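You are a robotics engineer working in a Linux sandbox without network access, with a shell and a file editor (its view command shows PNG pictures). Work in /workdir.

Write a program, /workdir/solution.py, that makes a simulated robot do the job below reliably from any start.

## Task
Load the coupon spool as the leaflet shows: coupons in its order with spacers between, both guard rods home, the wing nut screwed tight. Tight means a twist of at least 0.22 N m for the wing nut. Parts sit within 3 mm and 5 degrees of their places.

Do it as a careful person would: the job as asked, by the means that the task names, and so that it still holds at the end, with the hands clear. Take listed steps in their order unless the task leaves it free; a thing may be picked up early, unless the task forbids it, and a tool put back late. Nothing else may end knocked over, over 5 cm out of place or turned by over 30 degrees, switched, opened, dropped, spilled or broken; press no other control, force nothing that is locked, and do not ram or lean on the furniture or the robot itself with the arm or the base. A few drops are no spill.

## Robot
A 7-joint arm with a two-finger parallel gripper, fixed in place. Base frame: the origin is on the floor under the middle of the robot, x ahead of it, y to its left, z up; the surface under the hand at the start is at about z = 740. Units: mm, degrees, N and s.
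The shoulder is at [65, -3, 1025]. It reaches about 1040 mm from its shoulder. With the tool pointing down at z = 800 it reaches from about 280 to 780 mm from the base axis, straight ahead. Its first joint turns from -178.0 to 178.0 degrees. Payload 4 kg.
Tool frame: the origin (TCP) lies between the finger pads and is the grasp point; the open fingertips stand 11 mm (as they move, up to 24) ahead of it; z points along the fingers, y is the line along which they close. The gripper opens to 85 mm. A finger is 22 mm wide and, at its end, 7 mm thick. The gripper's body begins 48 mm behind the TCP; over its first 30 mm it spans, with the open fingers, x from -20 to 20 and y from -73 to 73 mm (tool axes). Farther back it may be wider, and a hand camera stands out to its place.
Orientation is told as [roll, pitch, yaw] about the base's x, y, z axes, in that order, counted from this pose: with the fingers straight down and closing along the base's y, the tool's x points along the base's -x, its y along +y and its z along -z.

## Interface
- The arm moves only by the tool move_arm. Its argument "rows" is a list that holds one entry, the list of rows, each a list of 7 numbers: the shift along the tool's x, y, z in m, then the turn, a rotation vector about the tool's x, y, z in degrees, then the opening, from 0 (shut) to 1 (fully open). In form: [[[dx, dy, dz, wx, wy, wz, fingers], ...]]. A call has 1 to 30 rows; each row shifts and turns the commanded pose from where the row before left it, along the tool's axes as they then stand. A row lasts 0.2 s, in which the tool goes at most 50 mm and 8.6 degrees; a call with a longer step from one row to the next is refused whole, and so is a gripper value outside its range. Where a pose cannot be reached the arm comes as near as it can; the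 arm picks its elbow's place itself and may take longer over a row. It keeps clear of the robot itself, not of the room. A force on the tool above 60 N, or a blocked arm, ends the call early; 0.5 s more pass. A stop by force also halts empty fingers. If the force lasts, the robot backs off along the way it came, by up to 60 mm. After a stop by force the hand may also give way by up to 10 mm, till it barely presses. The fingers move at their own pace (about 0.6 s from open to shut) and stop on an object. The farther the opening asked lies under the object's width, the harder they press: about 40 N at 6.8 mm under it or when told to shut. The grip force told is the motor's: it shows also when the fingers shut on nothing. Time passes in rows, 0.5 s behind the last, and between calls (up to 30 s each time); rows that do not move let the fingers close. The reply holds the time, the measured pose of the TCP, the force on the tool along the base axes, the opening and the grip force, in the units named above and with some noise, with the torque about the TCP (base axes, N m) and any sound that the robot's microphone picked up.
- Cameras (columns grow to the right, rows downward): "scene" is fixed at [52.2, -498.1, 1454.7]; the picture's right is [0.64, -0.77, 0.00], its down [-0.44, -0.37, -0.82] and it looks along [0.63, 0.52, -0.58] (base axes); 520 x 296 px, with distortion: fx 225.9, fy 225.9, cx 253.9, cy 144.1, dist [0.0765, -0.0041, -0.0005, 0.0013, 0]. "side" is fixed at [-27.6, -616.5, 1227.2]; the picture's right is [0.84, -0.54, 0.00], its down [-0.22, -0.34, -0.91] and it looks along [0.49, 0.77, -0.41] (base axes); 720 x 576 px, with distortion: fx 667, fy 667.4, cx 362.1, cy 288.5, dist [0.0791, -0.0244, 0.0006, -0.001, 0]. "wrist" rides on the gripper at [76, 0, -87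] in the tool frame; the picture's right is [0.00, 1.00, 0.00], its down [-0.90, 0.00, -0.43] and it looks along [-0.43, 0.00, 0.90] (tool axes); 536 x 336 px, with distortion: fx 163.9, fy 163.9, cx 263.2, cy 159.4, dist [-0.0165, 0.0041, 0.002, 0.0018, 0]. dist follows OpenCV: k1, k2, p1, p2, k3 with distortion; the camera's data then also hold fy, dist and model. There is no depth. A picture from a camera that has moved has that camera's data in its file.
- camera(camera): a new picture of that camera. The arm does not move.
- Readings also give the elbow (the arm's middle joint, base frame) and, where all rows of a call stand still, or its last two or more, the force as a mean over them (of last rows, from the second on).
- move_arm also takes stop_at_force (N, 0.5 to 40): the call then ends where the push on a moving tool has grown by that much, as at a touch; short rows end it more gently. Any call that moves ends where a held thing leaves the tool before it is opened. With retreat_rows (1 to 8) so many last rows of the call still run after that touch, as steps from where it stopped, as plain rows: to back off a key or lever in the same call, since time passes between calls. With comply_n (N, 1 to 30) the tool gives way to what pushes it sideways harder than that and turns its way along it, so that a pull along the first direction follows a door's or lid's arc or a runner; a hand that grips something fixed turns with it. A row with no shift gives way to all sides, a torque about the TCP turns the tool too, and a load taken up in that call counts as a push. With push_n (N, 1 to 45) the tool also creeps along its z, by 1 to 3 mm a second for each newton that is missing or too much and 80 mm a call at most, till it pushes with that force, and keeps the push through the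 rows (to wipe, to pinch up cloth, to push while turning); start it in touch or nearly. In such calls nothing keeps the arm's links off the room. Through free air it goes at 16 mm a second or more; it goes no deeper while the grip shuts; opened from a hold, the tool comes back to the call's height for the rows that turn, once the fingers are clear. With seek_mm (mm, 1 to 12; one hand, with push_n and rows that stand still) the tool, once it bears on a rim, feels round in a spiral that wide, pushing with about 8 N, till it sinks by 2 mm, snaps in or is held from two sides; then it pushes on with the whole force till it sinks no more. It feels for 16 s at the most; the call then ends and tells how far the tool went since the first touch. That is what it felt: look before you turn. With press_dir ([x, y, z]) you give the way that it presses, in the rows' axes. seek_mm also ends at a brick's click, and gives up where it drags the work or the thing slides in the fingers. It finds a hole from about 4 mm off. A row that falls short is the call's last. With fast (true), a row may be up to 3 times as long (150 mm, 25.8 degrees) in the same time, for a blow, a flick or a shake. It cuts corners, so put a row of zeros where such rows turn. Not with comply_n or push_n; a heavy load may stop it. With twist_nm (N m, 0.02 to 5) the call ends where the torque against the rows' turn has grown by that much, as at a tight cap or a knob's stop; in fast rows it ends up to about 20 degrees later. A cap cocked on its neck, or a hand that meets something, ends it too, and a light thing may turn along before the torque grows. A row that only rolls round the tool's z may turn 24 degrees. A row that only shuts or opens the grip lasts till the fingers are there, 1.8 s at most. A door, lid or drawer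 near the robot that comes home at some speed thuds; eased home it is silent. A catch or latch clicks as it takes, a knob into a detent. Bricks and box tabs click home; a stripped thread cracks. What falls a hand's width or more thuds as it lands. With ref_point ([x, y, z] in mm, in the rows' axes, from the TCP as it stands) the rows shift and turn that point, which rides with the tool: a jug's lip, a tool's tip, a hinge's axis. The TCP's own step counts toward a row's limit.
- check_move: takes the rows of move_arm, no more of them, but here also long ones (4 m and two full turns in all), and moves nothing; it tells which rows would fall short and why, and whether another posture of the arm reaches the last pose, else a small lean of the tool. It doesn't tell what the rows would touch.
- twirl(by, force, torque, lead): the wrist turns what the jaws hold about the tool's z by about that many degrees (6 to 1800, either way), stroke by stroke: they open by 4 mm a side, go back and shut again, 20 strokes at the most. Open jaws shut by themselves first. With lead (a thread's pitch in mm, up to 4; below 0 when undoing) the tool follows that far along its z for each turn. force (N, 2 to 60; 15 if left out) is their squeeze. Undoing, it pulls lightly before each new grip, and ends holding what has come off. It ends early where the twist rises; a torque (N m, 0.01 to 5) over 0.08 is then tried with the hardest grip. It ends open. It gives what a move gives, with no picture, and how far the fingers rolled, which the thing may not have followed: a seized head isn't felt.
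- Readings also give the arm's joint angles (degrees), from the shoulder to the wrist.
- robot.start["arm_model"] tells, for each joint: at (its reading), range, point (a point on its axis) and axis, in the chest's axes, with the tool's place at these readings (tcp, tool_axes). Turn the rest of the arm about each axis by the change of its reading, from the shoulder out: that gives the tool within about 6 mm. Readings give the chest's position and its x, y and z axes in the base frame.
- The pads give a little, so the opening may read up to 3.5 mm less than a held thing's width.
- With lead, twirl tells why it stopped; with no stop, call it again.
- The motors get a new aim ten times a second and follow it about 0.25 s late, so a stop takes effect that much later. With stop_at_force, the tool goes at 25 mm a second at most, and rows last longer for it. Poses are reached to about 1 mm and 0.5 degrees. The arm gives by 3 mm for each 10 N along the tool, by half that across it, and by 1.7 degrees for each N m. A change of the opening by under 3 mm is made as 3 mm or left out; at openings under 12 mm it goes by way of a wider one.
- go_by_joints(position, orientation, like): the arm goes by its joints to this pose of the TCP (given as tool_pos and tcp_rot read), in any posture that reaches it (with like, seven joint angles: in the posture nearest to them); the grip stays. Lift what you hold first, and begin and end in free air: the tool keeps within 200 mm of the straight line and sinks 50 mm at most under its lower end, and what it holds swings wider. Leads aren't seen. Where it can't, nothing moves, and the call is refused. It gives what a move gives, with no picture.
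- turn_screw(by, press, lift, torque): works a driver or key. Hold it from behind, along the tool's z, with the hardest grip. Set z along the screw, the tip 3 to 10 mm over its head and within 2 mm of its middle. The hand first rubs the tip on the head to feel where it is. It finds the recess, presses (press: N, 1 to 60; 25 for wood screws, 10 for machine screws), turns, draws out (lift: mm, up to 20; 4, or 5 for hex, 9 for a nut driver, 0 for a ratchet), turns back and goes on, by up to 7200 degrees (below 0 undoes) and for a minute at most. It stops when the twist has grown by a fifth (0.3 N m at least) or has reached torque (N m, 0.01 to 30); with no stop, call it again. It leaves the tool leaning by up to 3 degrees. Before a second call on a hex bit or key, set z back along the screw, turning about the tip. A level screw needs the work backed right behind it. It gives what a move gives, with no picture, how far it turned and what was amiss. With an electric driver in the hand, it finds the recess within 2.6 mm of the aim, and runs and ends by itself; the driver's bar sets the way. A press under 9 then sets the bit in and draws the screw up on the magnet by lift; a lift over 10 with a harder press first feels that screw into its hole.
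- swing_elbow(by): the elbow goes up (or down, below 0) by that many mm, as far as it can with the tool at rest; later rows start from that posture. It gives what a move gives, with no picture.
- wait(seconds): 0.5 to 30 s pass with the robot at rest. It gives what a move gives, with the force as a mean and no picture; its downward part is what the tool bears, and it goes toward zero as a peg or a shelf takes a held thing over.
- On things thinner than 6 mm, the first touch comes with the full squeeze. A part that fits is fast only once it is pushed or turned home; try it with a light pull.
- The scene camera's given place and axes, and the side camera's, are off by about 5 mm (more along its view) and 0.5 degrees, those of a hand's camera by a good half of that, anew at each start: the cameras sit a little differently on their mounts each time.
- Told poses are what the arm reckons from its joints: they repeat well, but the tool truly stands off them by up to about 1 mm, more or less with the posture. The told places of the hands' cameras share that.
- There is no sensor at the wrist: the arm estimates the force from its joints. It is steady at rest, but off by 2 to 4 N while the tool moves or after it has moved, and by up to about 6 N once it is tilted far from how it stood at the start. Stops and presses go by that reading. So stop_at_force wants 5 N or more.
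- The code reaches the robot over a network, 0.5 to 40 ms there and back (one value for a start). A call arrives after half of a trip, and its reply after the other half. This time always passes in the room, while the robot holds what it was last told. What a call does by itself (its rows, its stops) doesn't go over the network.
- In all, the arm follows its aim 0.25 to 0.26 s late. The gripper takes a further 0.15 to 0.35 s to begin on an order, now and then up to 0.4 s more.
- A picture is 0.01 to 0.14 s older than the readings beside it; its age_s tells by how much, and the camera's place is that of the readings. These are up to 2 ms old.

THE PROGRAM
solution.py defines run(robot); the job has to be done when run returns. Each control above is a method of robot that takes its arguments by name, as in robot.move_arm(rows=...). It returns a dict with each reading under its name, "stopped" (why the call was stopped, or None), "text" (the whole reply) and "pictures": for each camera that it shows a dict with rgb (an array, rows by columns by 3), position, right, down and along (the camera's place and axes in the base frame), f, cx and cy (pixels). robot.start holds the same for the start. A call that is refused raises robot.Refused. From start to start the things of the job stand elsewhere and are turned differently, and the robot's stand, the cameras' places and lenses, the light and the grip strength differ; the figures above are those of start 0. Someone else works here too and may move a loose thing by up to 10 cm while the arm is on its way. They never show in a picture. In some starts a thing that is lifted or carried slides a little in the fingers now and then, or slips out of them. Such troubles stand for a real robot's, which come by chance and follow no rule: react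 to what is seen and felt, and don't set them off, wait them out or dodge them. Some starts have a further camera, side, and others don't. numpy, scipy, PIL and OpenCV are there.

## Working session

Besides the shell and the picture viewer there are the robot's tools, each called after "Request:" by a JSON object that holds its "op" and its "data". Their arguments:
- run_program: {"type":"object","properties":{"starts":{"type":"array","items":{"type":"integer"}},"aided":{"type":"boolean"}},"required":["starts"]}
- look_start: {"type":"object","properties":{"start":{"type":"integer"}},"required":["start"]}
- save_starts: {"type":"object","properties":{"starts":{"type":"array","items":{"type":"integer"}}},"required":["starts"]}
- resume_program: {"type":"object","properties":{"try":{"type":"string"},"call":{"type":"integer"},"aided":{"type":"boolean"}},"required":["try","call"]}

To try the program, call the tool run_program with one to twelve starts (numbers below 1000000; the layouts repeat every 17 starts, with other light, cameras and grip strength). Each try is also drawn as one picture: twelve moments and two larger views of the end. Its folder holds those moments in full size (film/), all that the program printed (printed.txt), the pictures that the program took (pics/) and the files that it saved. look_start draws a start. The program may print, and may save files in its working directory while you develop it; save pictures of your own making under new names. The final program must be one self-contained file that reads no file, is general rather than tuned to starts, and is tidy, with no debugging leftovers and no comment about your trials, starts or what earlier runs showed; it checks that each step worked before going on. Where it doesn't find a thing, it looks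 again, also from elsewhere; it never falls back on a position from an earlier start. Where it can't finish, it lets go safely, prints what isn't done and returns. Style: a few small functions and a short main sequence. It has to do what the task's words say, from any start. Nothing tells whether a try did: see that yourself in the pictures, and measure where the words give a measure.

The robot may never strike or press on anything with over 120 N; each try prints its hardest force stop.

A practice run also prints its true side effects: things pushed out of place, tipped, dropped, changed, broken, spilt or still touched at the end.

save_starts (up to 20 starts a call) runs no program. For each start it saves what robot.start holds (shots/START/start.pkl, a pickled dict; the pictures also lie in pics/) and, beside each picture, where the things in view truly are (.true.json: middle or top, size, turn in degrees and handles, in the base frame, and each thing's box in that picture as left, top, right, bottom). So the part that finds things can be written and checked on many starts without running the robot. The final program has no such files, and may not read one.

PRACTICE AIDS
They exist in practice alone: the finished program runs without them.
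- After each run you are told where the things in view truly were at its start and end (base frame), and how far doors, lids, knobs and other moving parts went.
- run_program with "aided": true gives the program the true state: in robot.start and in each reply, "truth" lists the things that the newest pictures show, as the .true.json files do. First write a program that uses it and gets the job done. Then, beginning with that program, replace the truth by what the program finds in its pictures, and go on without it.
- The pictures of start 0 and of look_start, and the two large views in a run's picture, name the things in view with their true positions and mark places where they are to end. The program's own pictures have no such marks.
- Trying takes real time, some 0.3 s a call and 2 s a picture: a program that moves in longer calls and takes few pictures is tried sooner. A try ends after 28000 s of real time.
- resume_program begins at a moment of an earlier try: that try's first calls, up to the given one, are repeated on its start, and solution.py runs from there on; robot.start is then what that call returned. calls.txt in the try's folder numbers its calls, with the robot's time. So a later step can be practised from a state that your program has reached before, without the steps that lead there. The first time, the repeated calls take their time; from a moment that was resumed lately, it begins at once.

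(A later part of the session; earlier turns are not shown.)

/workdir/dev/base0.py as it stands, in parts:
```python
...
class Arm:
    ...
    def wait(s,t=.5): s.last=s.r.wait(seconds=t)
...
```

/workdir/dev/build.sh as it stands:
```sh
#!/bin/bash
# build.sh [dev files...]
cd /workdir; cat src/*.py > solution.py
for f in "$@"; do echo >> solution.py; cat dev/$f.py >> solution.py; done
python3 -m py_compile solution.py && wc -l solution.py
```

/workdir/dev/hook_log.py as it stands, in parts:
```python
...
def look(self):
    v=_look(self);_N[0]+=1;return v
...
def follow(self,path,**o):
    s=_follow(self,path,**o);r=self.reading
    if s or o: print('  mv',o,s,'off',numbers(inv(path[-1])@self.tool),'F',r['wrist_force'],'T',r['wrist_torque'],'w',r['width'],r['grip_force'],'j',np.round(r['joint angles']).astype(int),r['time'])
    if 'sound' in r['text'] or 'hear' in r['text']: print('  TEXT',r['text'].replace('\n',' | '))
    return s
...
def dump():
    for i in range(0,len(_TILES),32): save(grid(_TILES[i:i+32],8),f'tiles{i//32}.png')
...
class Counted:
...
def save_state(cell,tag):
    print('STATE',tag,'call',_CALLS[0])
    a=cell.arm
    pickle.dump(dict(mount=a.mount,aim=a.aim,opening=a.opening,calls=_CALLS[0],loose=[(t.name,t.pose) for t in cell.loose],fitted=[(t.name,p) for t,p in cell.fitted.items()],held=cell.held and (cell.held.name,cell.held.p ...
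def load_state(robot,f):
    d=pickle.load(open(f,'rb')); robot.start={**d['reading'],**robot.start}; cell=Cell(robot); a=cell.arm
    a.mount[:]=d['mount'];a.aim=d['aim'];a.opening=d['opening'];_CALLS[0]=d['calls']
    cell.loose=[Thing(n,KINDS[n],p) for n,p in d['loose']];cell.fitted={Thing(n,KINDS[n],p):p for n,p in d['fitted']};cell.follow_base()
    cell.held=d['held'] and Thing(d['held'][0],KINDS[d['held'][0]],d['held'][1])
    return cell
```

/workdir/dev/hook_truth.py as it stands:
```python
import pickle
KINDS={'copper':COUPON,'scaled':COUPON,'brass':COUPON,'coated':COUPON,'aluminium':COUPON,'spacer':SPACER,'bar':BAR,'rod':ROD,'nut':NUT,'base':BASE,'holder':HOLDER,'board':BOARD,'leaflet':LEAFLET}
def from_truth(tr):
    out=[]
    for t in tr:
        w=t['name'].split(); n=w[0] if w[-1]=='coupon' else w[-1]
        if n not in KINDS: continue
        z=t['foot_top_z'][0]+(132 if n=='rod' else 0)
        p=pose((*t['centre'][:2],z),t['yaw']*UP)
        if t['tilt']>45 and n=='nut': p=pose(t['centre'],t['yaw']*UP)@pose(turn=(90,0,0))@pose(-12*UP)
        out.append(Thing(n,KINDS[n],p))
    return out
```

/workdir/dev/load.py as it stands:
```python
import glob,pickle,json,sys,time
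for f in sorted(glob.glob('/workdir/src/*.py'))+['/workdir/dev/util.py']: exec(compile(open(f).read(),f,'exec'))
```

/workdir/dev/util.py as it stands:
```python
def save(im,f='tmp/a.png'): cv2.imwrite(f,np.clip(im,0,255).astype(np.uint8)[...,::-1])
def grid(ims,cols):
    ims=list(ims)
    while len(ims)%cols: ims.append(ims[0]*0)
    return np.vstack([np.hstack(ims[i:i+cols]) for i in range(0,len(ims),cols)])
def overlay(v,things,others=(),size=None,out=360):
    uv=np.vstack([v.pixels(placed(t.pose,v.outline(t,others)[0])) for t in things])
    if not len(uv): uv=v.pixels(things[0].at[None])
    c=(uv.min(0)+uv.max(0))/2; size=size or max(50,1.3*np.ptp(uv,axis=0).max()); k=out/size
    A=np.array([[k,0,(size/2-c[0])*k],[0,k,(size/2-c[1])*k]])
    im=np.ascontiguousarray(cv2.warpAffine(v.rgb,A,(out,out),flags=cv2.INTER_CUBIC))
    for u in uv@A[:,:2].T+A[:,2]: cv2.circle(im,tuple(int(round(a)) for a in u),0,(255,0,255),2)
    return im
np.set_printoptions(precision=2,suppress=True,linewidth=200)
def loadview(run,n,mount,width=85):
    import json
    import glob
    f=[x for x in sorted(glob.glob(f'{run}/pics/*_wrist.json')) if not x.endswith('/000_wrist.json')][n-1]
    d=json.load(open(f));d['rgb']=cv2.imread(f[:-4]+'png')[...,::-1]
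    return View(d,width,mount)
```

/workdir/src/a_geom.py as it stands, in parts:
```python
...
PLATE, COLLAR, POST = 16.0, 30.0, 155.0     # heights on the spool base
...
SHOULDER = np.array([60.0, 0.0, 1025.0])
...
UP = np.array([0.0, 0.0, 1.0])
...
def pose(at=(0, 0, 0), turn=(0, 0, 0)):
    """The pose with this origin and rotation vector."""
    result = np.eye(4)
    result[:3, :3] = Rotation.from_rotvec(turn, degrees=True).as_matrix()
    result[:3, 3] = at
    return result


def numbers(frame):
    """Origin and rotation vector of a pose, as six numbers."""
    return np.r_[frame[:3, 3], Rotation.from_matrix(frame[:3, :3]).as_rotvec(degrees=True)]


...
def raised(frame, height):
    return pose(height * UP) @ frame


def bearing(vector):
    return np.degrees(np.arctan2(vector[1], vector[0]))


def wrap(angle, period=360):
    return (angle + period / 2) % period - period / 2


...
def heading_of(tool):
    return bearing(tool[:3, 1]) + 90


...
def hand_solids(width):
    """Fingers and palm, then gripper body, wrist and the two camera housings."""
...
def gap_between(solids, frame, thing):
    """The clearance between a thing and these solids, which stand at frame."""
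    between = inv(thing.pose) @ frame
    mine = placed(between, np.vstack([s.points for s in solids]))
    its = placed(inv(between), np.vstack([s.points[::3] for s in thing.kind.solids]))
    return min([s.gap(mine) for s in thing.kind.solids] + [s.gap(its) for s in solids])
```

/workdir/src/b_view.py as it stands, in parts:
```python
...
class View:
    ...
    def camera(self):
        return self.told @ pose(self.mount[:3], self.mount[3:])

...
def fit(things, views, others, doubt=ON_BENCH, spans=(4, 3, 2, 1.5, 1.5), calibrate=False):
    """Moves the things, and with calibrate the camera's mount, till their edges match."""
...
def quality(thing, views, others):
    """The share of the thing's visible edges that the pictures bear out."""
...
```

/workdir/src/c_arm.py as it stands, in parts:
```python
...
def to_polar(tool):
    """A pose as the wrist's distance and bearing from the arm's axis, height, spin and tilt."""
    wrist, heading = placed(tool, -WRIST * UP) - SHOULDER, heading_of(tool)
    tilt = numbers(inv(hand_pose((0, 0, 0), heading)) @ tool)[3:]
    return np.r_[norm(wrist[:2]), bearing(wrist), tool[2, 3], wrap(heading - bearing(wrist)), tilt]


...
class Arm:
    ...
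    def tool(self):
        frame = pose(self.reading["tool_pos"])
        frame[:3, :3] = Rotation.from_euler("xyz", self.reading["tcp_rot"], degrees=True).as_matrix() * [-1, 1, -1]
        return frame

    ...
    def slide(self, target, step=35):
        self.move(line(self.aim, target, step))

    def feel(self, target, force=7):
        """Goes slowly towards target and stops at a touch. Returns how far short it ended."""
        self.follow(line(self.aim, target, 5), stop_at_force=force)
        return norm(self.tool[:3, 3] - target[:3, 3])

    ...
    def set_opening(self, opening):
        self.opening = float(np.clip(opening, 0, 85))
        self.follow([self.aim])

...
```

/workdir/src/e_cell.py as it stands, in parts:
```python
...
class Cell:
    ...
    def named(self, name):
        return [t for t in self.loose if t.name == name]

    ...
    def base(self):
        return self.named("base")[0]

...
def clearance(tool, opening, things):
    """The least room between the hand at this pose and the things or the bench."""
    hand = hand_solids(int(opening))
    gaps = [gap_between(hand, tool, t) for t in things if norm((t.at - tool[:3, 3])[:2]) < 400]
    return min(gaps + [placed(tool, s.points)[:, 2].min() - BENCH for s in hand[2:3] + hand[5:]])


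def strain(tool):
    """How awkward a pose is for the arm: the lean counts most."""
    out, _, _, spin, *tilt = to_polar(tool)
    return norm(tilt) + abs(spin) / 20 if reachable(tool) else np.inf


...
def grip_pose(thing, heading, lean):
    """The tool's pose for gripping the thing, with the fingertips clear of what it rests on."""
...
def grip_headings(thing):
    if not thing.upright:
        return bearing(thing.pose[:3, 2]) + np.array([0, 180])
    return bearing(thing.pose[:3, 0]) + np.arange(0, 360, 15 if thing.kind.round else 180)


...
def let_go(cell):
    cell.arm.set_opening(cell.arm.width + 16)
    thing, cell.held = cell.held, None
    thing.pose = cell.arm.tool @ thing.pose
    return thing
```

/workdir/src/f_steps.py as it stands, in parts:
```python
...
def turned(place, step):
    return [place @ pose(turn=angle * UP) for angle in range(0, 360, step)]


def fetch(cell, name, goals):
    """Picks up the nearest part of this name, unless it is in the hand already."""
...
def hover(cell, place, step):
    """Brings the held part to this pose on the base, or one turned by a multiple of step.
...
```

View /workdir/tmp/a.png

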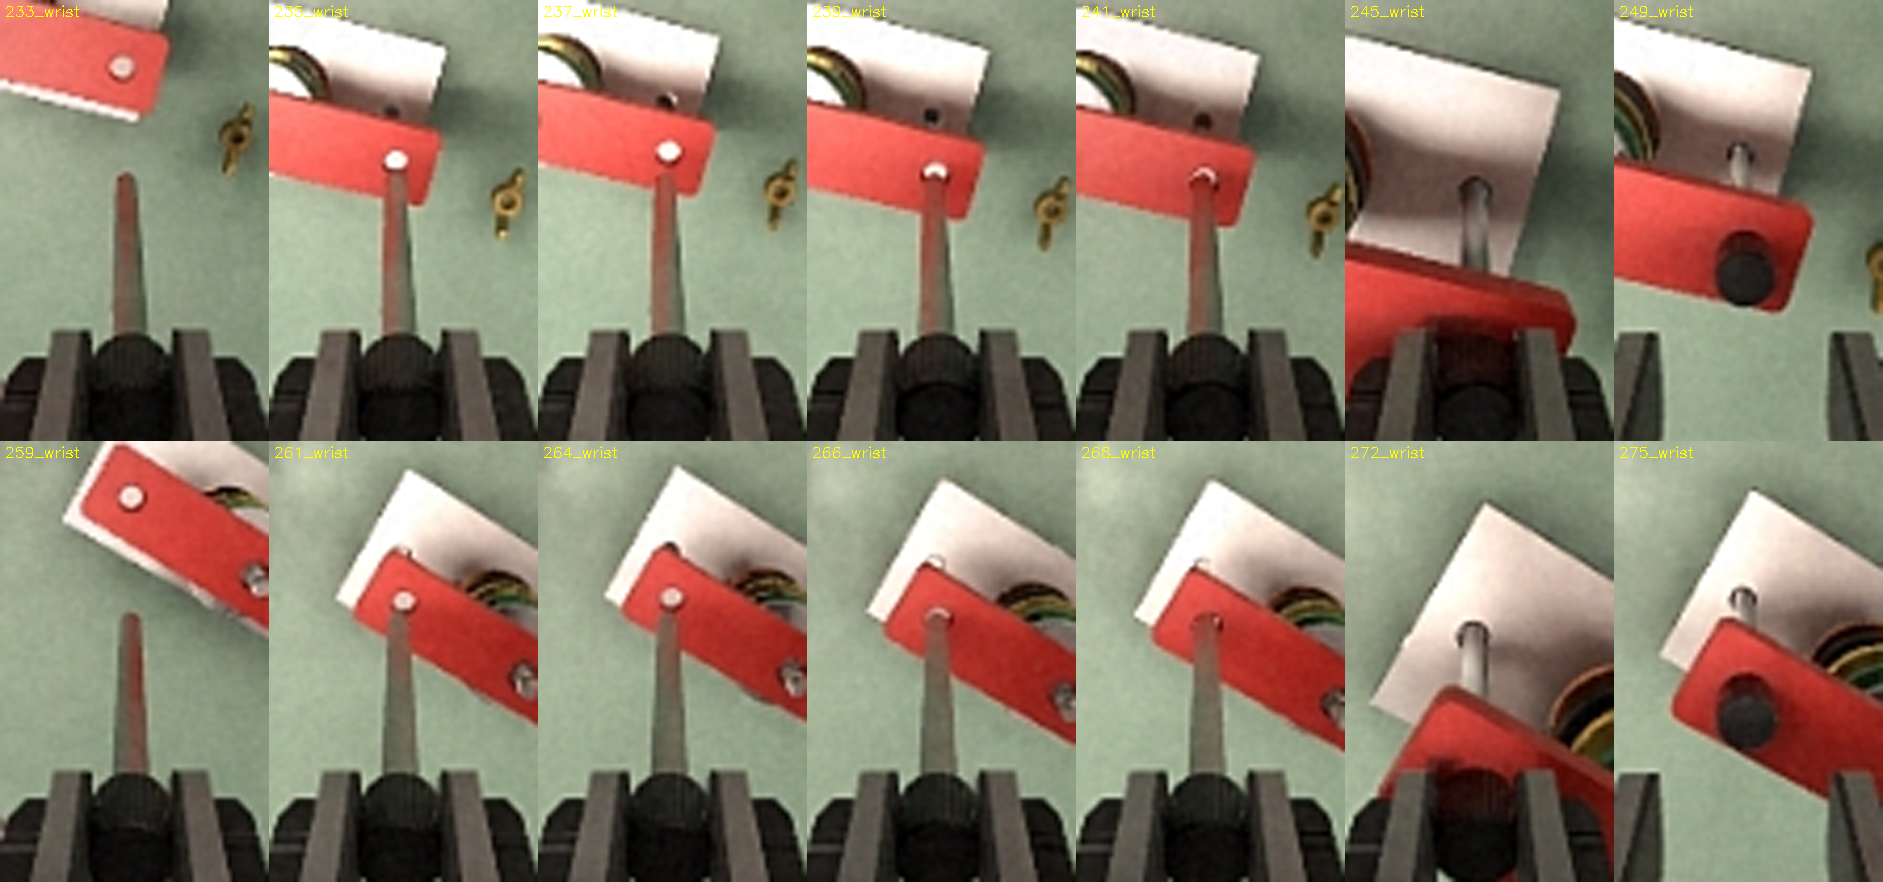

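```bash
cd /workdir && cat > dev/main2.py <<'E'
def brief(arm,t=''):
    r=arm.reading; print(t,r['tool_pos'],'F',r['wrist_force'],'T',r['wrist_torque'],'w',r['width'],r['grip_force'],r['time'],r['stopped'])
def run(robot):
    cell=load_state(Counted(robot),'/workdir/runs/010_start0/state_nut.pkl'); arm=cell.arm
    try:
        above=pose((POST+14)*UP)
        fetch(cell,'nut',turned(cell.base.pose@above,15))
        az=bearing(cell.base.at-SHOULDER)
        above=pose((POST+14)*UP,(az+90-bearing(cell.base.pose[:3,0]))*UP)
        if to_polar(cell.base.pose@above@inv(cell.held.pose))[3]<0: above=above@pose(turn=180*UP)
        hover(cell,above,360)
        save_state(cell,'hover')
        print('held',numbers(cell.held.pose))
        arm.feel(raised(arm.aim,-25),6); brief(arm,'touch'); arm.look()
        print('nut bottom',(arm.tool@cell.held.pose)[:3,3]-cell.base.at)
        for k in range(3):
            path=[arm.aim@pose(turn=a*UP) for a in (15,30,45,60)]
            arm.follow(path,push_n=5); print(arm.reading['text'].replace('\n',' | ')[:400]); arm.aim=arm.tool
        arm.look()
        save_state(cell,'turned')
    except Trouble as e: print('TROUBLE',e)
    finally: dump()
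E
dev/build.sh hook_truth hook_log main2; tail -2 runs/010_start0/calls.txt
```

```text
763 solution.py
236 337.8 s move_arm
237 337.8 s camera
```

Request:
{"op": "resume_program", "data": {"try": "runs/010_start0", "call": 237, "aided": true}}

```text
start 0: the program ran to its end; ended at 365 s after 19 calls; force stops 0; side effects: cs nut is still touched; picture: runs/011_start0/film.png
truly, at the start (base frame, mm): spool base middle [475.0, 111.0, 817.0], turned -95.0 degrees; copper disc coupon middle [442.0, 294.0, 764.0], turned 98.0 degrees; spool spacer middle [302.0, 62.0, 747.0], turned 104.0 degrees; scaled disc coupon middle [554.0, 397.0, 764.0], turned 98.0 degrees; spool spacer middle [364.0, 30.0, 747.0], turned 80.0 degrees; brass disc coupon middle [388.0, 373.0, 764.0], turned 98.0 degrees; spool spacer middle [283.0, -127.0, 747.0], turned 113.0 degrees; coated disc coupon middle [525.0, 305.0, 764.0], turned 98.0 degrees; spool spacer middle [288.0, -57.0, 747.0], turned 94.0 degrees; aluminium disc coupon middle [471.0, 385.0, 764.0], turned 98.0 degrees; spool spacer middle [424.0, -128.0, 747.0], turned -120.0 degrees; top bar middle [572.0, 23.0, 745.0], turned -94.0 degrees; guard rod middle [499.0, -121.0, 818.0], turned 80.0 degrees; guard rod middle [489.0, -180.0, 818.0], turned 80.0 degrees; wing nut middle [425.0, -26.0, 752.0], turned -6.0 degrees; coupon peg board middle [477.0, 342.0, 754.0], turned -82.0 degrees
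truly, at the end (base frame, mm): spool base middle [475.0, 111.0, 817.0], turned -95.0 degrees; copper disc coupon middle [475.0, 111.0, 773.0], turned 76.0 degrees; spool spacer middle [475.0, 110.0, 802.0], turned -27.0 degrees; scaled disc coupon middle [474.0, 111.0, 792.0], turned 70.0 degrees; spool spacer middle [475.0, 111.0, 783.0], turned 85.0 degrees; brass disc coupon middle [476.0, 111.0, 811.0], turned 53.0 degrees; spool spacer middle [475.0, 111.0, 859.0], turned -110.0 degrees; coated disc coupon middle [475.0, 111.0, 830.0], turned 70.0 degrees; spool spacer middle [475.0, 111.0, 840.0], turned -125.0 degrees; aluminium disc coupon middle [475.0, 111.0, 849.0], turned 72.0 degrees; spool spacer middle [475.0, 110.0, 821.0], turned 120.0 degrees; top bar middle [475.0, 111.0, 871.0], turned -95.0 degrees; guard rod middle [469.0, 51.0, 820.0], turned 98.0 degrees; guard rod middle [480.0, 170.0, 820.0], turned 130.0 degrees; wing nut middle [475.0, 111.0, 894.0], turned -75.0 degrees; coupon peg board middle [477.0, 342.0, 754.0], turned -82.0 degrees
0.09, -0.14] w 34.5 0.0 j [  4  34  11 130 -33  11  31] 345.6
  q pic3 nut 0.75 [485.56  77.67 915.89  -0.18  -0.06 105.13] in tool [-1.98  0.22 28.32]
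  q pic3 base 0.92 [475.05 111.72 739.05   0.     0.   -95.23] in tool [  9.47  -2.02 208.33]
  q pic4 nut 0.79 [476.04 111.54 907.99  -0.24  -0.09 105.03] in tool [-1.99  0.19 28.33]
  q pic4 base 1.00 [475.16 111.2  739.02   0.     0.   -95.21] in tool [-24.81  -1.63 195.75]
STATE hover call 250
held [  -1.99    0.19   28.33 -179.45    0.38  -12.3 ]
  mv {'stop_at_force': 6} None off [-0.32 -0.38  0.18 -0.11 -0.02  0.27] F [-1.1, -0.1, -0.3] T [-0.04, 0.11, 0.04] w 17.7 40.3 j [ 16  25   9 102 -14  55 106] 358.7
touch [475.2, 109.0, 911.1] F [-1.1, -0.1, -0.3] T [-0.04, 0.11, 0.04] w 17.7 40.3 358.7 None
nut bottom [ -0.16  -0.32 143.74]
  mv {'push_n': 5} None off [-0.18  0.58  0.82 -0.79 -0.06 -0.41] F [-1.7, -2.5, 2.4] T [-0.11, -0.19, 0.03] w 18.0 39.9 j [ 25  26  22 102 -20  56  52] 360.8
time: 360.8 | tool_pos: [475.7, 108.9, 910.4] | tcp_rot: [-5.9, 4.0, -134.9] | wrist_force: [-1.7, -2.5, 2.4] | wrist_torque: [-0.11, -0.19, 0.03] | width: 18.0 | grip_force: 39.9 | joint angles: [25.1, 25.7, 22.1, 102.5, -20.0, 56.0, 52.0] | elbow: [230.1, 73.0, 1403.1] | joints allow a turn about the tool's z of: [270.0, -200.0] | chest position: [-0.1, -0.2, 1024.8] | chest axes: [[1.0, 0.0, 0.
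  mv {'push_n': 5} None off [ 0.7   0.67  0.19  0.09 -0.47  0.33] F [-3.3, -2.9, 3.4] T [-0.11, 0.09, 0.02] w 18.3 40.5 j [ 34  28  35 102 -27  59  -1] 363.0
time: 363.0 | tool_pos: [476.2, 108.1, 910.1] | tcp_rot: [-6.5, -3.6, 165.2] | wrist_force: [-3.3, -2.9, 3.4] | wrist_torque: [-0.11, 0.09, 0.02] | width: 18.3 | grip_force: 40.5 | joint angles: [33.5, 27.7, 35.1, 102.5, -26.9, 58.9, -1.4] | elbow: [230.1, 105.1, 1394.9] | joints allow a turn about the tool's z of: [210.0, -260.0] | chest position: [-0.1, -0.2, 1024.8] | chest axes: [[1.0, 0.0, 0.
  mv {'push_n': 5} None off [ 0.63  0.86  1.02 -0.03  0.03 -0.1 ] F [-3.8, -5.2, 2.2] T [-0.03, 0.01, 0.05] w 17.7 39.6 j [ 42  31  49 103 -34  63 -54] 365.1
time: 365.1 | tool_pos: [475.5, 107.4, 909.0] | tcp_rot: [-0.1, -7.4, 105.1] | wrist_force: [-3.8, -5.2, 2.2] | wrist_torque: [-0.03, 0.01, 0.05] | width: 17.7 | grip_force: 39.6 | joint angles: [41.8, 31.0, 48.6, 102.9, -34.1, 62.6, -54.2] | elbow: [230.0, 142.2, 1383.1] | joints allow a turn about the tool's z of: [150.0, -320.0] | chest position: [-0.2, -0.3, 1024.8] | chest axes: [[1.0, 0.0, 0
STATE turned call 256
```

```bash
cd /workdir && head -3 runs/011_start0/printed.txt | cut -c1-200; cat > tmp/t.py <<'E'
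exec(open('dev/load.py').read()); exec(open('dev/hook_truth.py').read()); exec(open('dev/hook_log.py').read())
class R: start={}
cell=load_state(R(),'runs/010_start0/state_nut.pkl')
nut=cell.named('nut')[0]
for h in grip_headings(nut):
    g=grip_pose(nut,h,0); print(h,strain(g),[(t.name,round(gap_between(hand_solids(34),g,t),1)) for t in cell.things if t is not nut], clearance(g,34,[]))
E
python3 tmp/t.py
```

```text
  q pic1 nut 0.92 [425.55 -26.39 740.     0.    -0.    -4.94] in tool [-12.68  -0.91 117.34]
  q pic2 nut 0.80 [425.78 -26.38 739.98   0.    -0.    -5.61] in tool [-4.97 -0.93 59.63]
  mv {'stop_at_force': 7} None off [ 0.5   0.68 -0.3  -0.11 -0.2   0.08] F [0.1, -0.2, -0.1] T [0.11, 0.09, -0.14] w 34.5 0.0 j [  4  34  11 130 -33  11  31] 345.6
-6.000000000000001 0.09627694700972911 [('base', np.float64(22.9)), ('board', np.float64(202.5)), ('holder', np.float64(34.6)), ('copper', np.float64(55.9)), ('spacer', np.float64(61.9)), ('scaled', np.float64(51.4)), ('spacer', np.float64(59.6)), ('brass', np.float64(46.9)), ('spacer', np.float64(59.6)), ('coated', np.float64(46.7)), ('spacer', np.float64(57.8)), ('aluminium', np.float64(44.2)), ('spacer', np.float64(51.9)), ('bar', np.float64(7.4)), ('rod', np.float64(17.4)), ('rod', np.float64(91.6))] 40.53077240731534
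174.0 inf [('base', np.float64(22.9)), ('board', np.float64(202.5)), ('holder', np.float64(34.6)), ('copper', np.float64(55.9)), ('spacer', np.float64(61.9)), ('scaled', np.float64(51.4)), ('spacer', np.float64(59.6)), ('brass', np.float64(46.9)), ('spacer', np.float64(59.6)), ('coated', np.float64(46.7)), ('spacer', np.float64(57.8)), ('aluminium', np.float64(44.2)), ('spacer', np.float64(51.9)), ('bar', np.float64(7.4)), ('rod', np.float64(17.4)), ('rod', np.float64(91.6))] 40.53077240731534
```

View /workdir/runs/011_start0/tiles0.png

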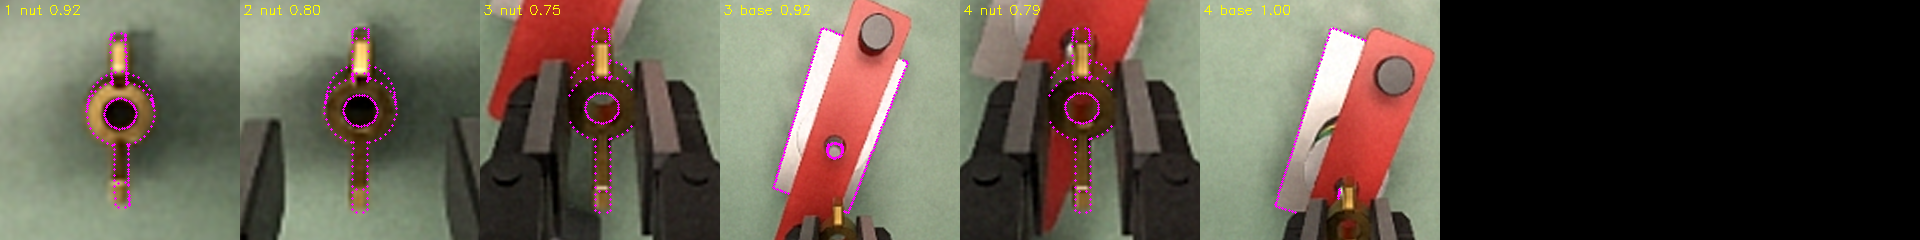

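```bash
cd /workdir && cat > dev/main2.py <<'E'
def brief(arm,t=''):
    r=arm.reading; print(t,r['tool_pos'],'F',r['wrist_force'],'T',r['wrist_torque'],'w',r['width'],r['grip_force'],r['time'],r['stopped'])
def run(robot):
    cell=load_state(Counted(robot),'/workdir/runs/011_start0/state_hover.pkl'); arm=cell.arm
    try:
        start=arm.aim
        arm.feel(raised(arm.aim,-34),8); print('nut bottom',(arm.tool@cell.held.pose)[:3,3]-cell.base.at)
        nut=let_go(cell); arm.slide(start)
        nut.pose=pose(cell.base.at+142*UP,bearing(nut.pose[:3,0])*UP)
        h=heading_of(start)
        arm.opening=54
        arm.slide(raised(grip_pose(nut,h,0),30)); v=arm.look()
        fit([nut],[v],cell.things,np.array([.3,.3,3,1,1,5])); quality(nut,[v],cell.things)
        h=h+wrap(bearing(nut.pose[:3,0])-h,180)
        g=grip_pose(nut,h,0); arm.feel(g)
        cell.fitted[nut]=inv(cell.base.pose)@nut.pose
        save_state(cell,'grip')
        for k in range(20):
            arm.set_opening(8); brief(arm,f'grip{k}')
            s=arm.follow([g@pose(min(a/20,1.5)*UP,a*UP) for a in range(15,181,15)],twist_nm=0.3); brief(arm,'turned')
            if s: print(arm.reading['text'].replace('\n',' | '))
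            arm.set_opening(54)
            if s: break
            g=raised(g,-0.6)
            arm.follow([g@pose(turn=a*UP) for a in range(160,-1,-20)]+[g])
            v=arm.look(); fit([nut],[v],cell.things,np.array([1,1,3,1,1,5])); quality(nut,[v],cell.things)
        arm.slide(raised(arm.aim,40)); arm.look()
    except Trouble as e: print('TROUBLE',e)
    finally: dump()
E
dev/build.sh hook_truth hook_log main2
```

```text
770 solution.py
```

Request:
{"op": "resume_program", "data": {"try": "runs/011_start0", "call": 250, "aided": true}}

```text
start 0: the program crashed; ended at 424 s after 40 calls; force stops 0; side effects: none; picture: runs/012_start0/film.png
truly, at the start (base frame, mm): spool base middle [475.0, 111.0, 817.0], turned -95.0 degrees; copper disc coupon middle [442.0, 294.0, 764.0], turned 98.0 degrees; spool spacer middle [302.0, 62.0, 747.0], turned 104.0 degrees; scaled disc coupon middle [554.0, 397.0, 764.0], turned 98.0 degrees; spool spacer middle [364.0, 30.0, 747.0], turned 80.0 degrees; brass disc coupon middle [388.0, 373.0, 764.0], turned 98.0 degrees; spool spacer middle [283.0, -127.0, 747.0], turned 113.0 degrees; coated disc coupon middle [525.0, 305.0, 764.0], turned 98.0 degrees; spool spacer middle [288.0, -57.0, 747.0], turned 94.0 degrees; aluminium disc coupon middle [471.0, 385.0, 764.0], turned 98.0 degrees; spool spacer middle [424.0, -128.0, 747.0], turned -120.0 degrees; top bar middle [572.0, 23.0, 745.0], turned -94.0 degrees; guard rod middle [499.0, -121.0, 818.0], turned 80.0 degrees; guard rod middle [489.0, -180.0, 818.0], turned 80.0 degrees; wing nut middle [425.0, -26.0, 752.0], turned -6.0 degrees; coupon peg board middle [477.0, 342.0, 754.0], turned -82.0 degrees
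truly, at the end (base frame, mm): spool base middle [475.0, 111.0, 817.0], turned -95.0 degrees; copper disc coupon middle [475.0, 111.0, 773.0], turned 76.0 degrees; spool spacer middle [475.0, 110.0, 802.0], turned -26.0 degrees; scaled disc coupon middle [474.0, 111.0, 792.0], turned 70.0 degrees; spool spacer middle [475.0, 111.0, 783.0], turned 85.0 degrees; brass disc coupon middle [476.0, 111.0, 811.0], turned 53.0 degrees; spool spacer middle [474.0, 111.0, 859.0], turned -110.0 degrees; coated disc coupon middle [475.0, 111.0, 830.0], turned 70.0 degrees; spool spacer middle [475.0, 111.0, 840.0], turned -125.0 degrees; aluminium disc coupon middle [475.0, 111.0, 849.0], turned 72.0 degrees; spool spacer middle [475.0, 110.0, 821.0], turned 120.0 degrees; top bar middle [475.0, 111.0, 871.0], turned -95.0 degrees; guard rod middle [469.0, 51.0, 820.0], turned 98.0 degrees; guard rod middle [481.0, 170.0, 820.0], turned 130.0 degrees; wing nut middle [475.0, 111.0, 891.0], turned -76.0 degrees; coupon peg board middle [477.0, 342.0, 754.0], turned -82.0 degrees
 50  32  52 103 -29  59 -61] 395.1
turned [474.9, 109.6, 907.0] F [-2.2, -2.5, 1.3] T [-0.03, 0.18, -0.08] w 17.7 32.2 395.1 None
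  q pic5 nut 0.79 [475.22 111.51 881.96  -1.13  -0.19 105.26] in tool [-0.39 -1.07 25.14]
grip4 [474.3, 111.7, 906.6] F [-2.2, -0.8, -0.3] T [0.08, 0.2, -0.01] w 17.7 31.6 401.3 None
  mv {'twist_nm': 0.3} None off [ 1.69  0.41 -0.26  0.2   0.2   0.29] F [-2.5, -5.7, 0.5] T [-0.03, 0.23, -0.07] w 17.7 31.0 j [ 50  32  53 104 -29  59 -62] 404.3
turned [475.0, 109.4, 906.2] F [-2.5, -5.7, 0.5] T [-0.03, 0.23, -0.07] w 17.7 31.0 404.3 None
  q pic6 nut 0.73 [475.33 111.42 881.33  -0.6    0.43 104.91] in tool [-1.4  -0.77 24.68]
grip5 [474.2, 112.4, 906.5] F [-1.8, -0.7, 0.8] T [0.05, 0.09, -0.05] w 17.7 31.6 410.1 None
  mv {'twist_nm': 0.3} None off [ 2.47  0.2  -0.36 -0.    0.1   0.59] F [-2.0, -5.5, 0.8] T [-0.14, 0.05, 0.03] w 17.7 30.9 j [ 50  32  53 103 -29  59 -62] 413.0
turned [475.4, 108.7, 905.7] F [-2.0, -5.5, 0.8] T [-0.14, 0.05, 0.03] w 17.7 30.9 413.0 None
  q pic7 nut 0.77 [475.37 111.13 880.01   0.18  -1.02 105.51] in tool [-2.64 -0.95 25.92]
grip6 [474.1, 113.5, 905.9] F [-1.9, -0.7, -0.4] T [0.03, 0.19, -0.09] w 17.7 36.2 418.8 None
  mv {'twist_nm': 0.3} None off [ 3.58  0.29 -0.56  0.2   0.1   0.29] F [-2.5, -4.2, 1.4] T [-0.13, 0.06, -0.08] w 17.7 36.3 j [ 50  32  53 104 -29  59 -61] 421.8
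turned [475.6, 107.6, 905.3] F [-2.5, -4.2, 1.4] T [-0.13, 0.06, -0.08] w 17.7 36.3 421.8 None
Traceback (most recent call last):
  File "solution.py", line 766, in run
    arm.follow([g@pose(turn=a*UP) for a in range(160,-1,-20)]+[g])
    ~~~~~~~~~~^^^^^^^^^^^^^^^^^^^^^^^^^^^^^^^^^^^^^^^^^^^^^^^^^^^^
  File "solution.py", line 715, in follow
    s=_follow(self,path,**o);r=self.reading
  File "solution.py", line 393, in follow
    self.reading = self.robot.move_arm(rows=self.rows(leg), **options)
                   ~~~~~~~~~~~~~~~~~~~^^^^^^^^^^^^^^^^^^^^^^^^^^^^^^^^
  File "solution.py", line 729, in g
    _CALLS[0]+=1; return f(**a)
                         ~^^^^^
Refused: row 1 steps farther than a row can; nothing moved
```

```bash
cd /workdir && grep -v "^  mv {'twist" runs/012_start0/printed.txt | head -32 | cut -c1-200; sed -n '254,262p' runs/012_start0/calls.txt
```

```text
  mv {'stop_at_force': 8} stopped in row 7: the force on the tool changed by as much as was asked; the commanded pose now lies on the row's line, as far along as the tool got off [ 0.81 -0.39 -8.75 -0
nut bottom [ -0.16  -0.42 143.74]
  q pic1 nut 0.73 [474.98 111.17 883.19   0.08  -0.43 104.89] in tool [ 0.24 -0.6  54.73]
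  mv {'stop_at_force': 7} None off [-0.59  0.51  0.24  0.1   0.1  -0.11] F [0.8, -0.1, 0.1] T [0.06, 0.13, 0.0] w 54.3 0.2 j [ 22  25  11 102  -6  54  96] 364.3
STATE grip call 256
grip0 [474.8, 110.7, 909.7] F [-1.6, -0.7, 0.7] T [0.05, 0.26, -0.01] w 17.7 31.7 365.6 None
turned [474.8, 110.4, 909.1] F [-1.5, -1.8, 0.2] T [0.15, 0.21, 0.05] w 17.7 32.2 368.9 None
  q pic2 nut 0.65 [475.32 111.34 883.1   -0.22  -0.96 105.69] in tool [ 0.67 -0.48 26.15]
grip1 [474.6, 110.9, 909.1] F [-2.6, -0.2, 0.4] T [-0.04, 0.13, -0.08] w 17.7 32.1 374.4 None
turned [474.8, 110.5, 908.4] F [-4.9, -1.9, 2.2] T [0.1, -0.13, 0.01] w 17.7 32.1 377.3 None
  q pic3 nut 0.72 [475.09 111.56 883.19  -0.91  -0.29 105.25] in tool [ 0.28 -1.   25.14]
grip2 [474.5, 111.2, 908.3] F [-2.5, -0.2, -0.3] T [0.02, 0.11, 0.0] w 17.7 31.4 383.3 None
turned [474.9, 109.9, 907.6] F [-2.3, -3.6, 1.0] T [-0.01, 0.24, -0.01] w 17.7 31.1 386.3 None
  q pic4 nut 0.72 [475.11 112.03 883.55  -1.32  -0.42 105.37] in tool [ 0.53 -0.94 24.61]
grip3 [474.6, 111.6, 907.9] F [-2.0, -1.8, 0.0] T [0.29, 0.1, 0.02] w 17.7 32.2 392.1 None
turned [474.9, 109.6, 907.0] F [-2.2, -2.5, 1.3] T [-0.03, 0.18, -0.08] w 17.7 32.2 395.1 None
  q pic5 nut 0.79 [475.22 111.51 881.96  -1.13  -0.19 105.26] in tool [-0.39 -1.07 25.14]
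grip4 [474.3, 111.7, 906.6] F [-2.2, -0.8, -0.3] T [0.08, 0.2, -0.01] w 17.7 31.6 401.3 None
turned [475.0, 109.4, 906.2] F [-2.5, -5.7, 0.5] T [-0.03, 0.23, -0.07] w 17.7 31.0 404.3 None
  q pic6 nut 0.73 [475.33 111.42 881.33  -0.6    0.43 104.91] in tool [-1.4  -0.77 24.68]
grip5 [474.2, 112.4, 906.5] F [-1.8, -0.7, 0.8] T [0.05, 0.09, -0.05] w 17.7 31.6 410.1 None
turned [475.4, 108.7, 905.7] F [-2.0, -5.5, 0.8] T [-0.14, 0.05, 0.03] w 17.7 30.9 413.0 None
  q pic7 nut 0.77 [475.37 111.13 880.01   0.18  -1.02 105.51] in tool [-2.64 -0.95 25.92]
grip6 [474.1, 113.5, 905.9] F [-1.9, -0.7, -0.4] T [0.03, 0.19, -0.09] w 17.7 36.2 418.8 None
turned [475.6, 107.6, 905.3] F [-2.5, -4.2, 1.4] T [-0.13, 0.06, -0.08] w 17.7 36.3 421.8 None
Traceback (most recent call last):
  File "solution.py", line 766, in run
    arm.follow([g@pose(turn=a*UP) for a in range(160,-1,-20)]+[g])
254 362.3 s move_arm
255 362.3 s camera
256 364.3 s move_arm
257 365.6 s move_arm
258 368.9 s move_arm
259 370.2 s move_arm
260 373.0 s move_arm
261 373.0 s camera
262 374.4 s move_arm
```

```bash
cd /workdir && cat > dev/main2.py <<'E'
def run(robot):
    def mv(t,rows,**k):
        r=robot.move_arm(rows=[rows],**k); print(t,r['tool_pos'],r['tcp_rot'],'F',r['wrist_force'],'T',r['wrist_torque'],'w',r['width'],r['grip_force'],r['time'],r['stopped']); return r
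    O=54/85
    mv('shift',[[0.0015,0,0,0,0,0,O]])
    for k in range(3):
        mv('grip',[[0,0,0,0,0,0,0]])
        mv('turn',[[0,0,0.00005,0,0,15,0]]*12,**({'twist_nm':.3} if k!=1 else {}))
        mv('open',[[0,0,0,0,0,0,O]])
        mv('back',[[0,0,0,0,0,-20,O]]*9)
    mv('shift+roll',[[-0.0015,0,0,0,0,15,O]]+[[0,0,0,0,0,-15,O]])
    for k in range(14):
        mv('grip',[[0,0,0,0,0,0,0]])
        r=mv('turn',[[0,0,0.00005,0,0,15,0]]*12,twist_nm=.3)
        if r['stopped']: print(r['text']); break
        robot.move_arm(rows=[[[0,0,0,0,0,0,O]]]);robot.move_arm(rows=[[[0,0,0,0,0,-20,O]]*9])
    for k in range(3):
        r=robot.wait(seconds=1); print(r['wrist_force'],r['wrist_torque'],r['tcp_rot'])
    mv('open',[[0,0,0,0,0,0,O]])
    r=robot.wait(seconds=1); print(r['wrist_force'],r['wrist_torque'],r['tcp_rot'])
    mv('up',[[0,0,-.02,0,0,0,O]]*2); robot.camera(camera='wrist')
E
dev/build.sh main2
```

```text
704 solution.py
```

Request:
{"op": "resume_program", "data": {"try": "runs/012_start0", "call": 256, "aided": true}}

```text
start 0: the program ran to its end; ended at 479 s after 55 calls; force stops 0; side effects: none; picture: runs/013_start0/film.png
truly, at the start (base frame, mm): spool base middle [475.0, 111.0, 817.0], turned -95.0 degrees; copper disc coupon middle [442.0, 294.0, 764.0], turned 98.0 degrees; spool spacer middle [302.0, 62.0, 747.0], turned 104.0 degrees; scaled disc coupon middle [554.0, 397.0, 764.0], turned 98.0 degrees; spool spacer middle [364.0, 30.0, 747.0], turned 80.0 degrees; brass disc coupon middle [388.0, 373.0, 764.0], turned 98.0 degrees; spool spacer middle [283.0, -127.0, 747.0], turned 113.0 degrees; coated disc coupon middle [525.0, 305.0, 764.0], turned 98.0 degrees; spool spacer middle [288.0, -57.0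, 747.0], turned 94.0 degrees; aluminium disc coupon middle [471.0, 385.0, 764.0], turned 98.0 degrees; spool spacer middle [424.0, -128.0, 747.0], turned -120.0 degrees; top bar middle [572.0, 23.0, 745.0], turned -94.0 degrees; guard rod middle [499.0, -121.0, 818.0], turned 80.0 degrees; guard rod middle [489.0, -180.0, 818.0], turned 80.0 degrees; wing nut middle [425.0, -26.0, 752.0], turned -6.0 degrees; coupon peg board middle [477.0, 342.0, 754.0], turned -82.0 degrees
truly, at the end (base frame, mm): spool base middle [475.0, 111.0, 817.0], turned -95.0 degrees; copper disc coupon middle [475.0, 111.0, 773.0], turned 75.0 degrees; spool spacer middle [475.0, 110.0, 802.0], turned -31.0 degrees; scaled disc coupon middle [474.0, 111.0, 792.0], turned 66.0 degrees; spool spacer middle [475.0, 112.0, 783.0], turned 83.0 degrees; brass disc coupon middle [475.0, 111.0, 811.0], turned 47.0 degrees; spool spacer middle [474.0, 111.0, 859.0], turned -133.0 degrees; coated disc coupon middle [474.0, 111.0, 830.0], turned 62.0 degrees; spool spacer middle [474.0, 111.0, 840.0], turned -135.0 degrees; aluminium disc coupon middle [474.0, 111.0, 849.0], turned 60.0 degrees; spool spacer middle [475.0, 111.0, 821.0], turned 112.0 degrees; top bar middle [474.0, 111.0, 871.0], turned -100.0 degrees; guard rod middle [466.0, 51.0, 820.0], turned 119.0 degrees; guard rod middle [483.0, 170.0, 820.0], turned 155.0 degrees; wing nut middle [475.0, 111.0, 888.0], turned -98.0 degrees; coupon peg board middle [477.0, 342.0, 754.0], turned -82.0 degrees
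109.8, 903.0] [-0.1, 0.1, 104.5] F [-3.1, -4.3, -0.9] T [0.14, -0.18, -0.02] w 17.7 40.0 415.9 None
grip [474.7, 110.2, 902.6] [0.1, -0.2, -74.9] F [-1.5, -0.5, -0.3] T [-0.04, 0.1, -0.09] w 17.7 39.6 422.5 None
turn [474.8, 111.0, 902.0] [0.1, -0.1, 104.8] F [-4.7, -2.4, -0.4] T [0.22, 0.09, 0.02] w 17.7 39.6 425.8 None
grip [474.5, 111.5, 902.1] [-0.3, -0.2, -74.9] F [-0.9, -1.7, -0.5] T [0.26, 0.15, -0.08] w 17.7 40.1 432.2 None
turn [474.9, 109.6, 901.3] [-0.2, 0.0, 104.4] F [-0.3, -4.0, 0.0] T [-0.19, 0.25, -0.03] w 17.7 40.2 435.2 None
grip [474.7, 110.6, 900.2] [0.0, 0.1, -74.8] F [-2.4, -1.1, -0.9] T [0.18, -0.04, 0.0] w 17.7 39.6 441.6 None
turn [474.7, 110.7, 899.8] [-0.1, -0.2, 104.5] F [-2.9, -2.8, 0.2] T [0.06, 0.06, -0.06] w 17.7 39.7 444.5 None
grip [474.7, 110.9, 900.3] [0.0, -0.1, -74.9] F [-3.2, -1.0, 1.3] T [0.03, -0.02, -0.05] w 17.7 40.1 449.9 None
turn [474.8, 110.7, 899.8] [0.0, -0.1, 104.8] F [-3.9, -2.6, 4.3] T [0.17, 0.05, -0.03] w 17.7 40.3 452.9 None
grip [474.8, 110.7, 900.1] [-0.1, -0.2, -75.1] F [-3.7, -2.5, 4.3] T [0.17, -0.02, 0.0] w 17.7 40.1 458.9 None
turn [474.9, 110.8, 899.8] [0.0, 0.0, 105.2] F [-1.2, -2.1, 5.3] T [0.09, 0.37, -0.03] w 17.7 39.6 461.9 None
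grip [476.9, 111.7, 899.2] [0.2, -0.3, -75.2] F [3.2, -0.4, 3.3] T [0.09, -0.04, -0.09] w 23.1 40.0 468.4 None
turn [474.6, 112.4, 900.9] [0.4, -0.3, -95.6] F [-4.0, 0.6, 2.9] T [-0.07, 0.24, -0.05] w 17.7 40.3 469.5 stopped in row 3: the torque grew by the amount asked; the commanded pose is now the measured one
time: 469.5
tool_pos: [474.6, 112.4, 900.9]
tcp_rot: [0.4, -0.3, -95.6]
wrist_force: [-4.0, 0.6, 2.9]
wrist_torque: [-0.07, 0.24, -0.05]
width: 17.7
grip_force: 40.3
joint angles: [-24.5, 42.8, -65.7, 101.3, 43.6, 65.3, 29.0]
elbow: [313.0, -125.1, 1337.2]
joints allow a turn about the tool's z of: [310.0, -170.0]
chest position: [-0.2, -0.2, 1024.8]
chest axes: [[1.0, 0.0, 0.0001], [0.0, 1.0, 0.0001], [-0.0001, -0.0001, 1.0]]
stopped in row 3: the torque grew by the amount asked; the commanded pose is now the measured one
[-3.7, 0.2, 3.1] [-0.07, 0.29, -0.03] [0.4, -0.2, -95.6]
[-3.8, 0.1, 3.3] [-0.07, 0.24, -0.05] [0.5, -0.2, -95.6]
[-3.9, 0.0, 3.1] [-0.06, 0.23, -0.08] [0.5, -0.2, -95.7]
open [475.2, 111.3, 901.0] [0.5, -0.2, -95.7] F [0.2, 0.1, 0.2] T [0.0, 0.04, -0.02] w 54.3 0.0 476.4 None
[0.4, -0.1, 0.3] [0.03, 0.08, -0.02] [0.5, -0.2, -95.7]
up [476.7, 110.8, 940.6] [0.6, -0.1, -95.7] F [0.3, -1.1, -1.6] T [0.15, 0.06, -0.02] w 54.3 0.1 478.8 None
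```

```bash
cd /workdir && head -22 runs/013_start0/printed.txt | cut -c1-200
```

```text
shift [475.0, 111.8, 909.6] [-0.1, 0.1, -75.0] F [0.8, -0.7, 0.5] T [0.18, 0.11, -0.02] w 54.3 0.0 365.0 None
grip [474.5, 111.8, 909.7] [-0.2, 0.0, -75.0] F [-1.8, -2.5, 0.5] T [0.14, 0.11, -0.05] w 17.7 39.7 366.3 None
turn [475.0, 109.8, 909.1] [0.1, 0.2, 104.7] F [-2.4, -6.3, -0.2] T [-0.15, -0.04, -0.02] w 17.7 39.6 369.6 None
open [475.0, 109.8, 909.2] [0.0, 0.2, 104.5] F [0.2, 0.1, 0.0] T [0.0, 0.11, -0.03] w 54.3 0.0 371.3 None
back [475.1, 112.0, 909.0] [0.3, 0.0, -74.9] F [0.2, -1.3, -1.1] T [0.22, 0.14, -0.07] w 54.3 0.0 374.1 None
grip [474.3, 111.8, 909.3] [0.1, -0.1, -74.8] F [-1.4, -2.2, 0.3] T [0.3, 0.32, 0.0] w 17.7 39.6 375.6 None
turn [474.9, 109.1, 908.4] [-0.1, 0.3, 104.4] F [-3.1, -5.1, 0.0] T [-0.17, 0.31, 0.04] w 17.7 39.6 378.6 None
open [474.9, 109.1, 908.4] [-0.2, 0.3, 104.1] F [0.7, 0.3, -1.5] T [-0.02, 0.1, -0.05] w 54.3 0.1 380.7 None
back [475.0, 112.1, 908.0] [0.4, 0.0, -75.0] F [0.5, 0.5, 0.3] T [-0.01, 0.01, -0.05] w 54.3 0.0 383.5 None
grip [474.3, 111.9, 908.0] [-0.1, -0.2, -74.9] F [-1.4, -2.0, -0.3] T [0.22, 0.18, -0.05] w 17.7 39.5 384.8 None
turn [475.1, 109.2, 907.3] [-0.1, 0.1, 104.4] F [-3.0, -4.7, 0.9] T [-0.05, 0.17, -0.11] w 17.7 39.4 387.7 None
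open [475.2, 109.2, 907.3] [-0.2, 0.1, 104.4] F [0.0, 0.4, -0.2] T [-0.05, 0.08, -0.1] w 54.3 0.1 389.3 None
back [475.1, 111.5, 907.0] [0.2, 0.0, -75.1] F [0.1, -0.3, -1.0] T [0.13, -0.06, -0.04] w 54.3 0.1 391.9 None
shift+roll [475.4, 111.0, 907.0] [0.1, -0.2, -74.9] F [-0.1, 0.1, -0.8] T [0.04, 0.03, -0.01] w 54.3 0.0 392.8 None
grip [474.6, 110.8, 906.7] [-0.1, -0.2, -75.1] F [-3.4, 0.1, -0.5] T [-0.02, -0.08, -0.03] w 17.7 39.7 394.1 None
turn [474.9, 110.4, 906.0] [-0.1, 0.1, 104.4] F [-2.9, -2.8, 0.6] T [0.09, 0.18, 0.05] w 17.7 39.8 397.1 None
grip [474.4, 111.9, 904.8] [-0.1, -0.3, -75.0] F [-1.5, -0.3, 1.0] T [0.18, 0.1, 0.0] w 17.7 39.6 403.7 None
turn [474.9, 109.4, 904.1] [-0.2, 0.1, 104.4] F [-1.3, -4.7, -0.6] T [-0.04, 0.11, -0.04] w 17.7 39.7 406.6 None
grip [474.3, 111.2, 903.7] [0.1, 0.0, -75.0] F [-3.1, -0.2, -0.8] T [0.02, -0.01, -0.04] w 17.7 40.1 412.9 None
turn [474.7, 109.8, 903.0] [-0.1, 0.1, 104.5] F [-3.1, -4.3, -0.9] T [0.14, -0.18, -0.02] w 17.7 40.0 415.9 None
grip [474.7, 110.2, 902.6] [0.1, -0.2, -74.9] F [-1.5, -0.5, -0.3] T [-0.04, 0.1, -0.09] w 17.7 39.6 422.5 None
turn [474.8, 111.0, 902.0] [0.1, -0.1, 104.8] F [-4.7, -2.4, -0.4] T [0.22, 0.09, 0.02] w 17.7 39.6 425.8 None
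```

```bash
cd /workdir && cat > dev/main2.py <<'E'
def run(robot):
    def tr():
        r=robot.camera(camera='side')
        return [(t['name'][:7],t['centre'][2] if 'nut' in t['name'] else '',t['yaw']) for t in r['truth'] if t['name'] in('wing nut','top bar','spool base')]
    def mv(t,rows,**k):
        r=robot.move_arm(rows=[rows],**k)
        if t: print(t,r['tool_pos'][2],r['tcp_rot'][2],'Fz',r['wrist_force'][2],'Tz',r['wrist_torque'][2],'w',r['width'],(r['stopped'] or '')[:30],tr(),[l for l in r['text'].split('\n') if 'sound' in l or 'hear' in l])
        return r
    O=54/85
    mv('up',[[0,0,-0.0015,0,0,0,O]])
    for k in range(22):
        mv('',[[0,0,0,0,0,0,0]])
        r=mv(f'turn{k}',[[0,0,0.00004*(k<14),0,0,15,0]]*12,twist_nm=.15)
        if r['stopped']: break
        mv('',[[0,0,0,0,0,0,O]]);mv('',[[0,0,0,0,0,-20,O]]*9)
    for k in range(14):
        mv(f'more{k}',[[0,0,0,0,0,3,0]]*2+[[0,0,0,0,0,0,0]]*3)
    mv('open',[[0,0,0,0,0,0,O]])
    mv('up',[[0,0,-.02,0,0,0,O]]*2); robot.camera(camera='wrist')
E
dev/build.sh main2
```

```text
702 solution.py
```

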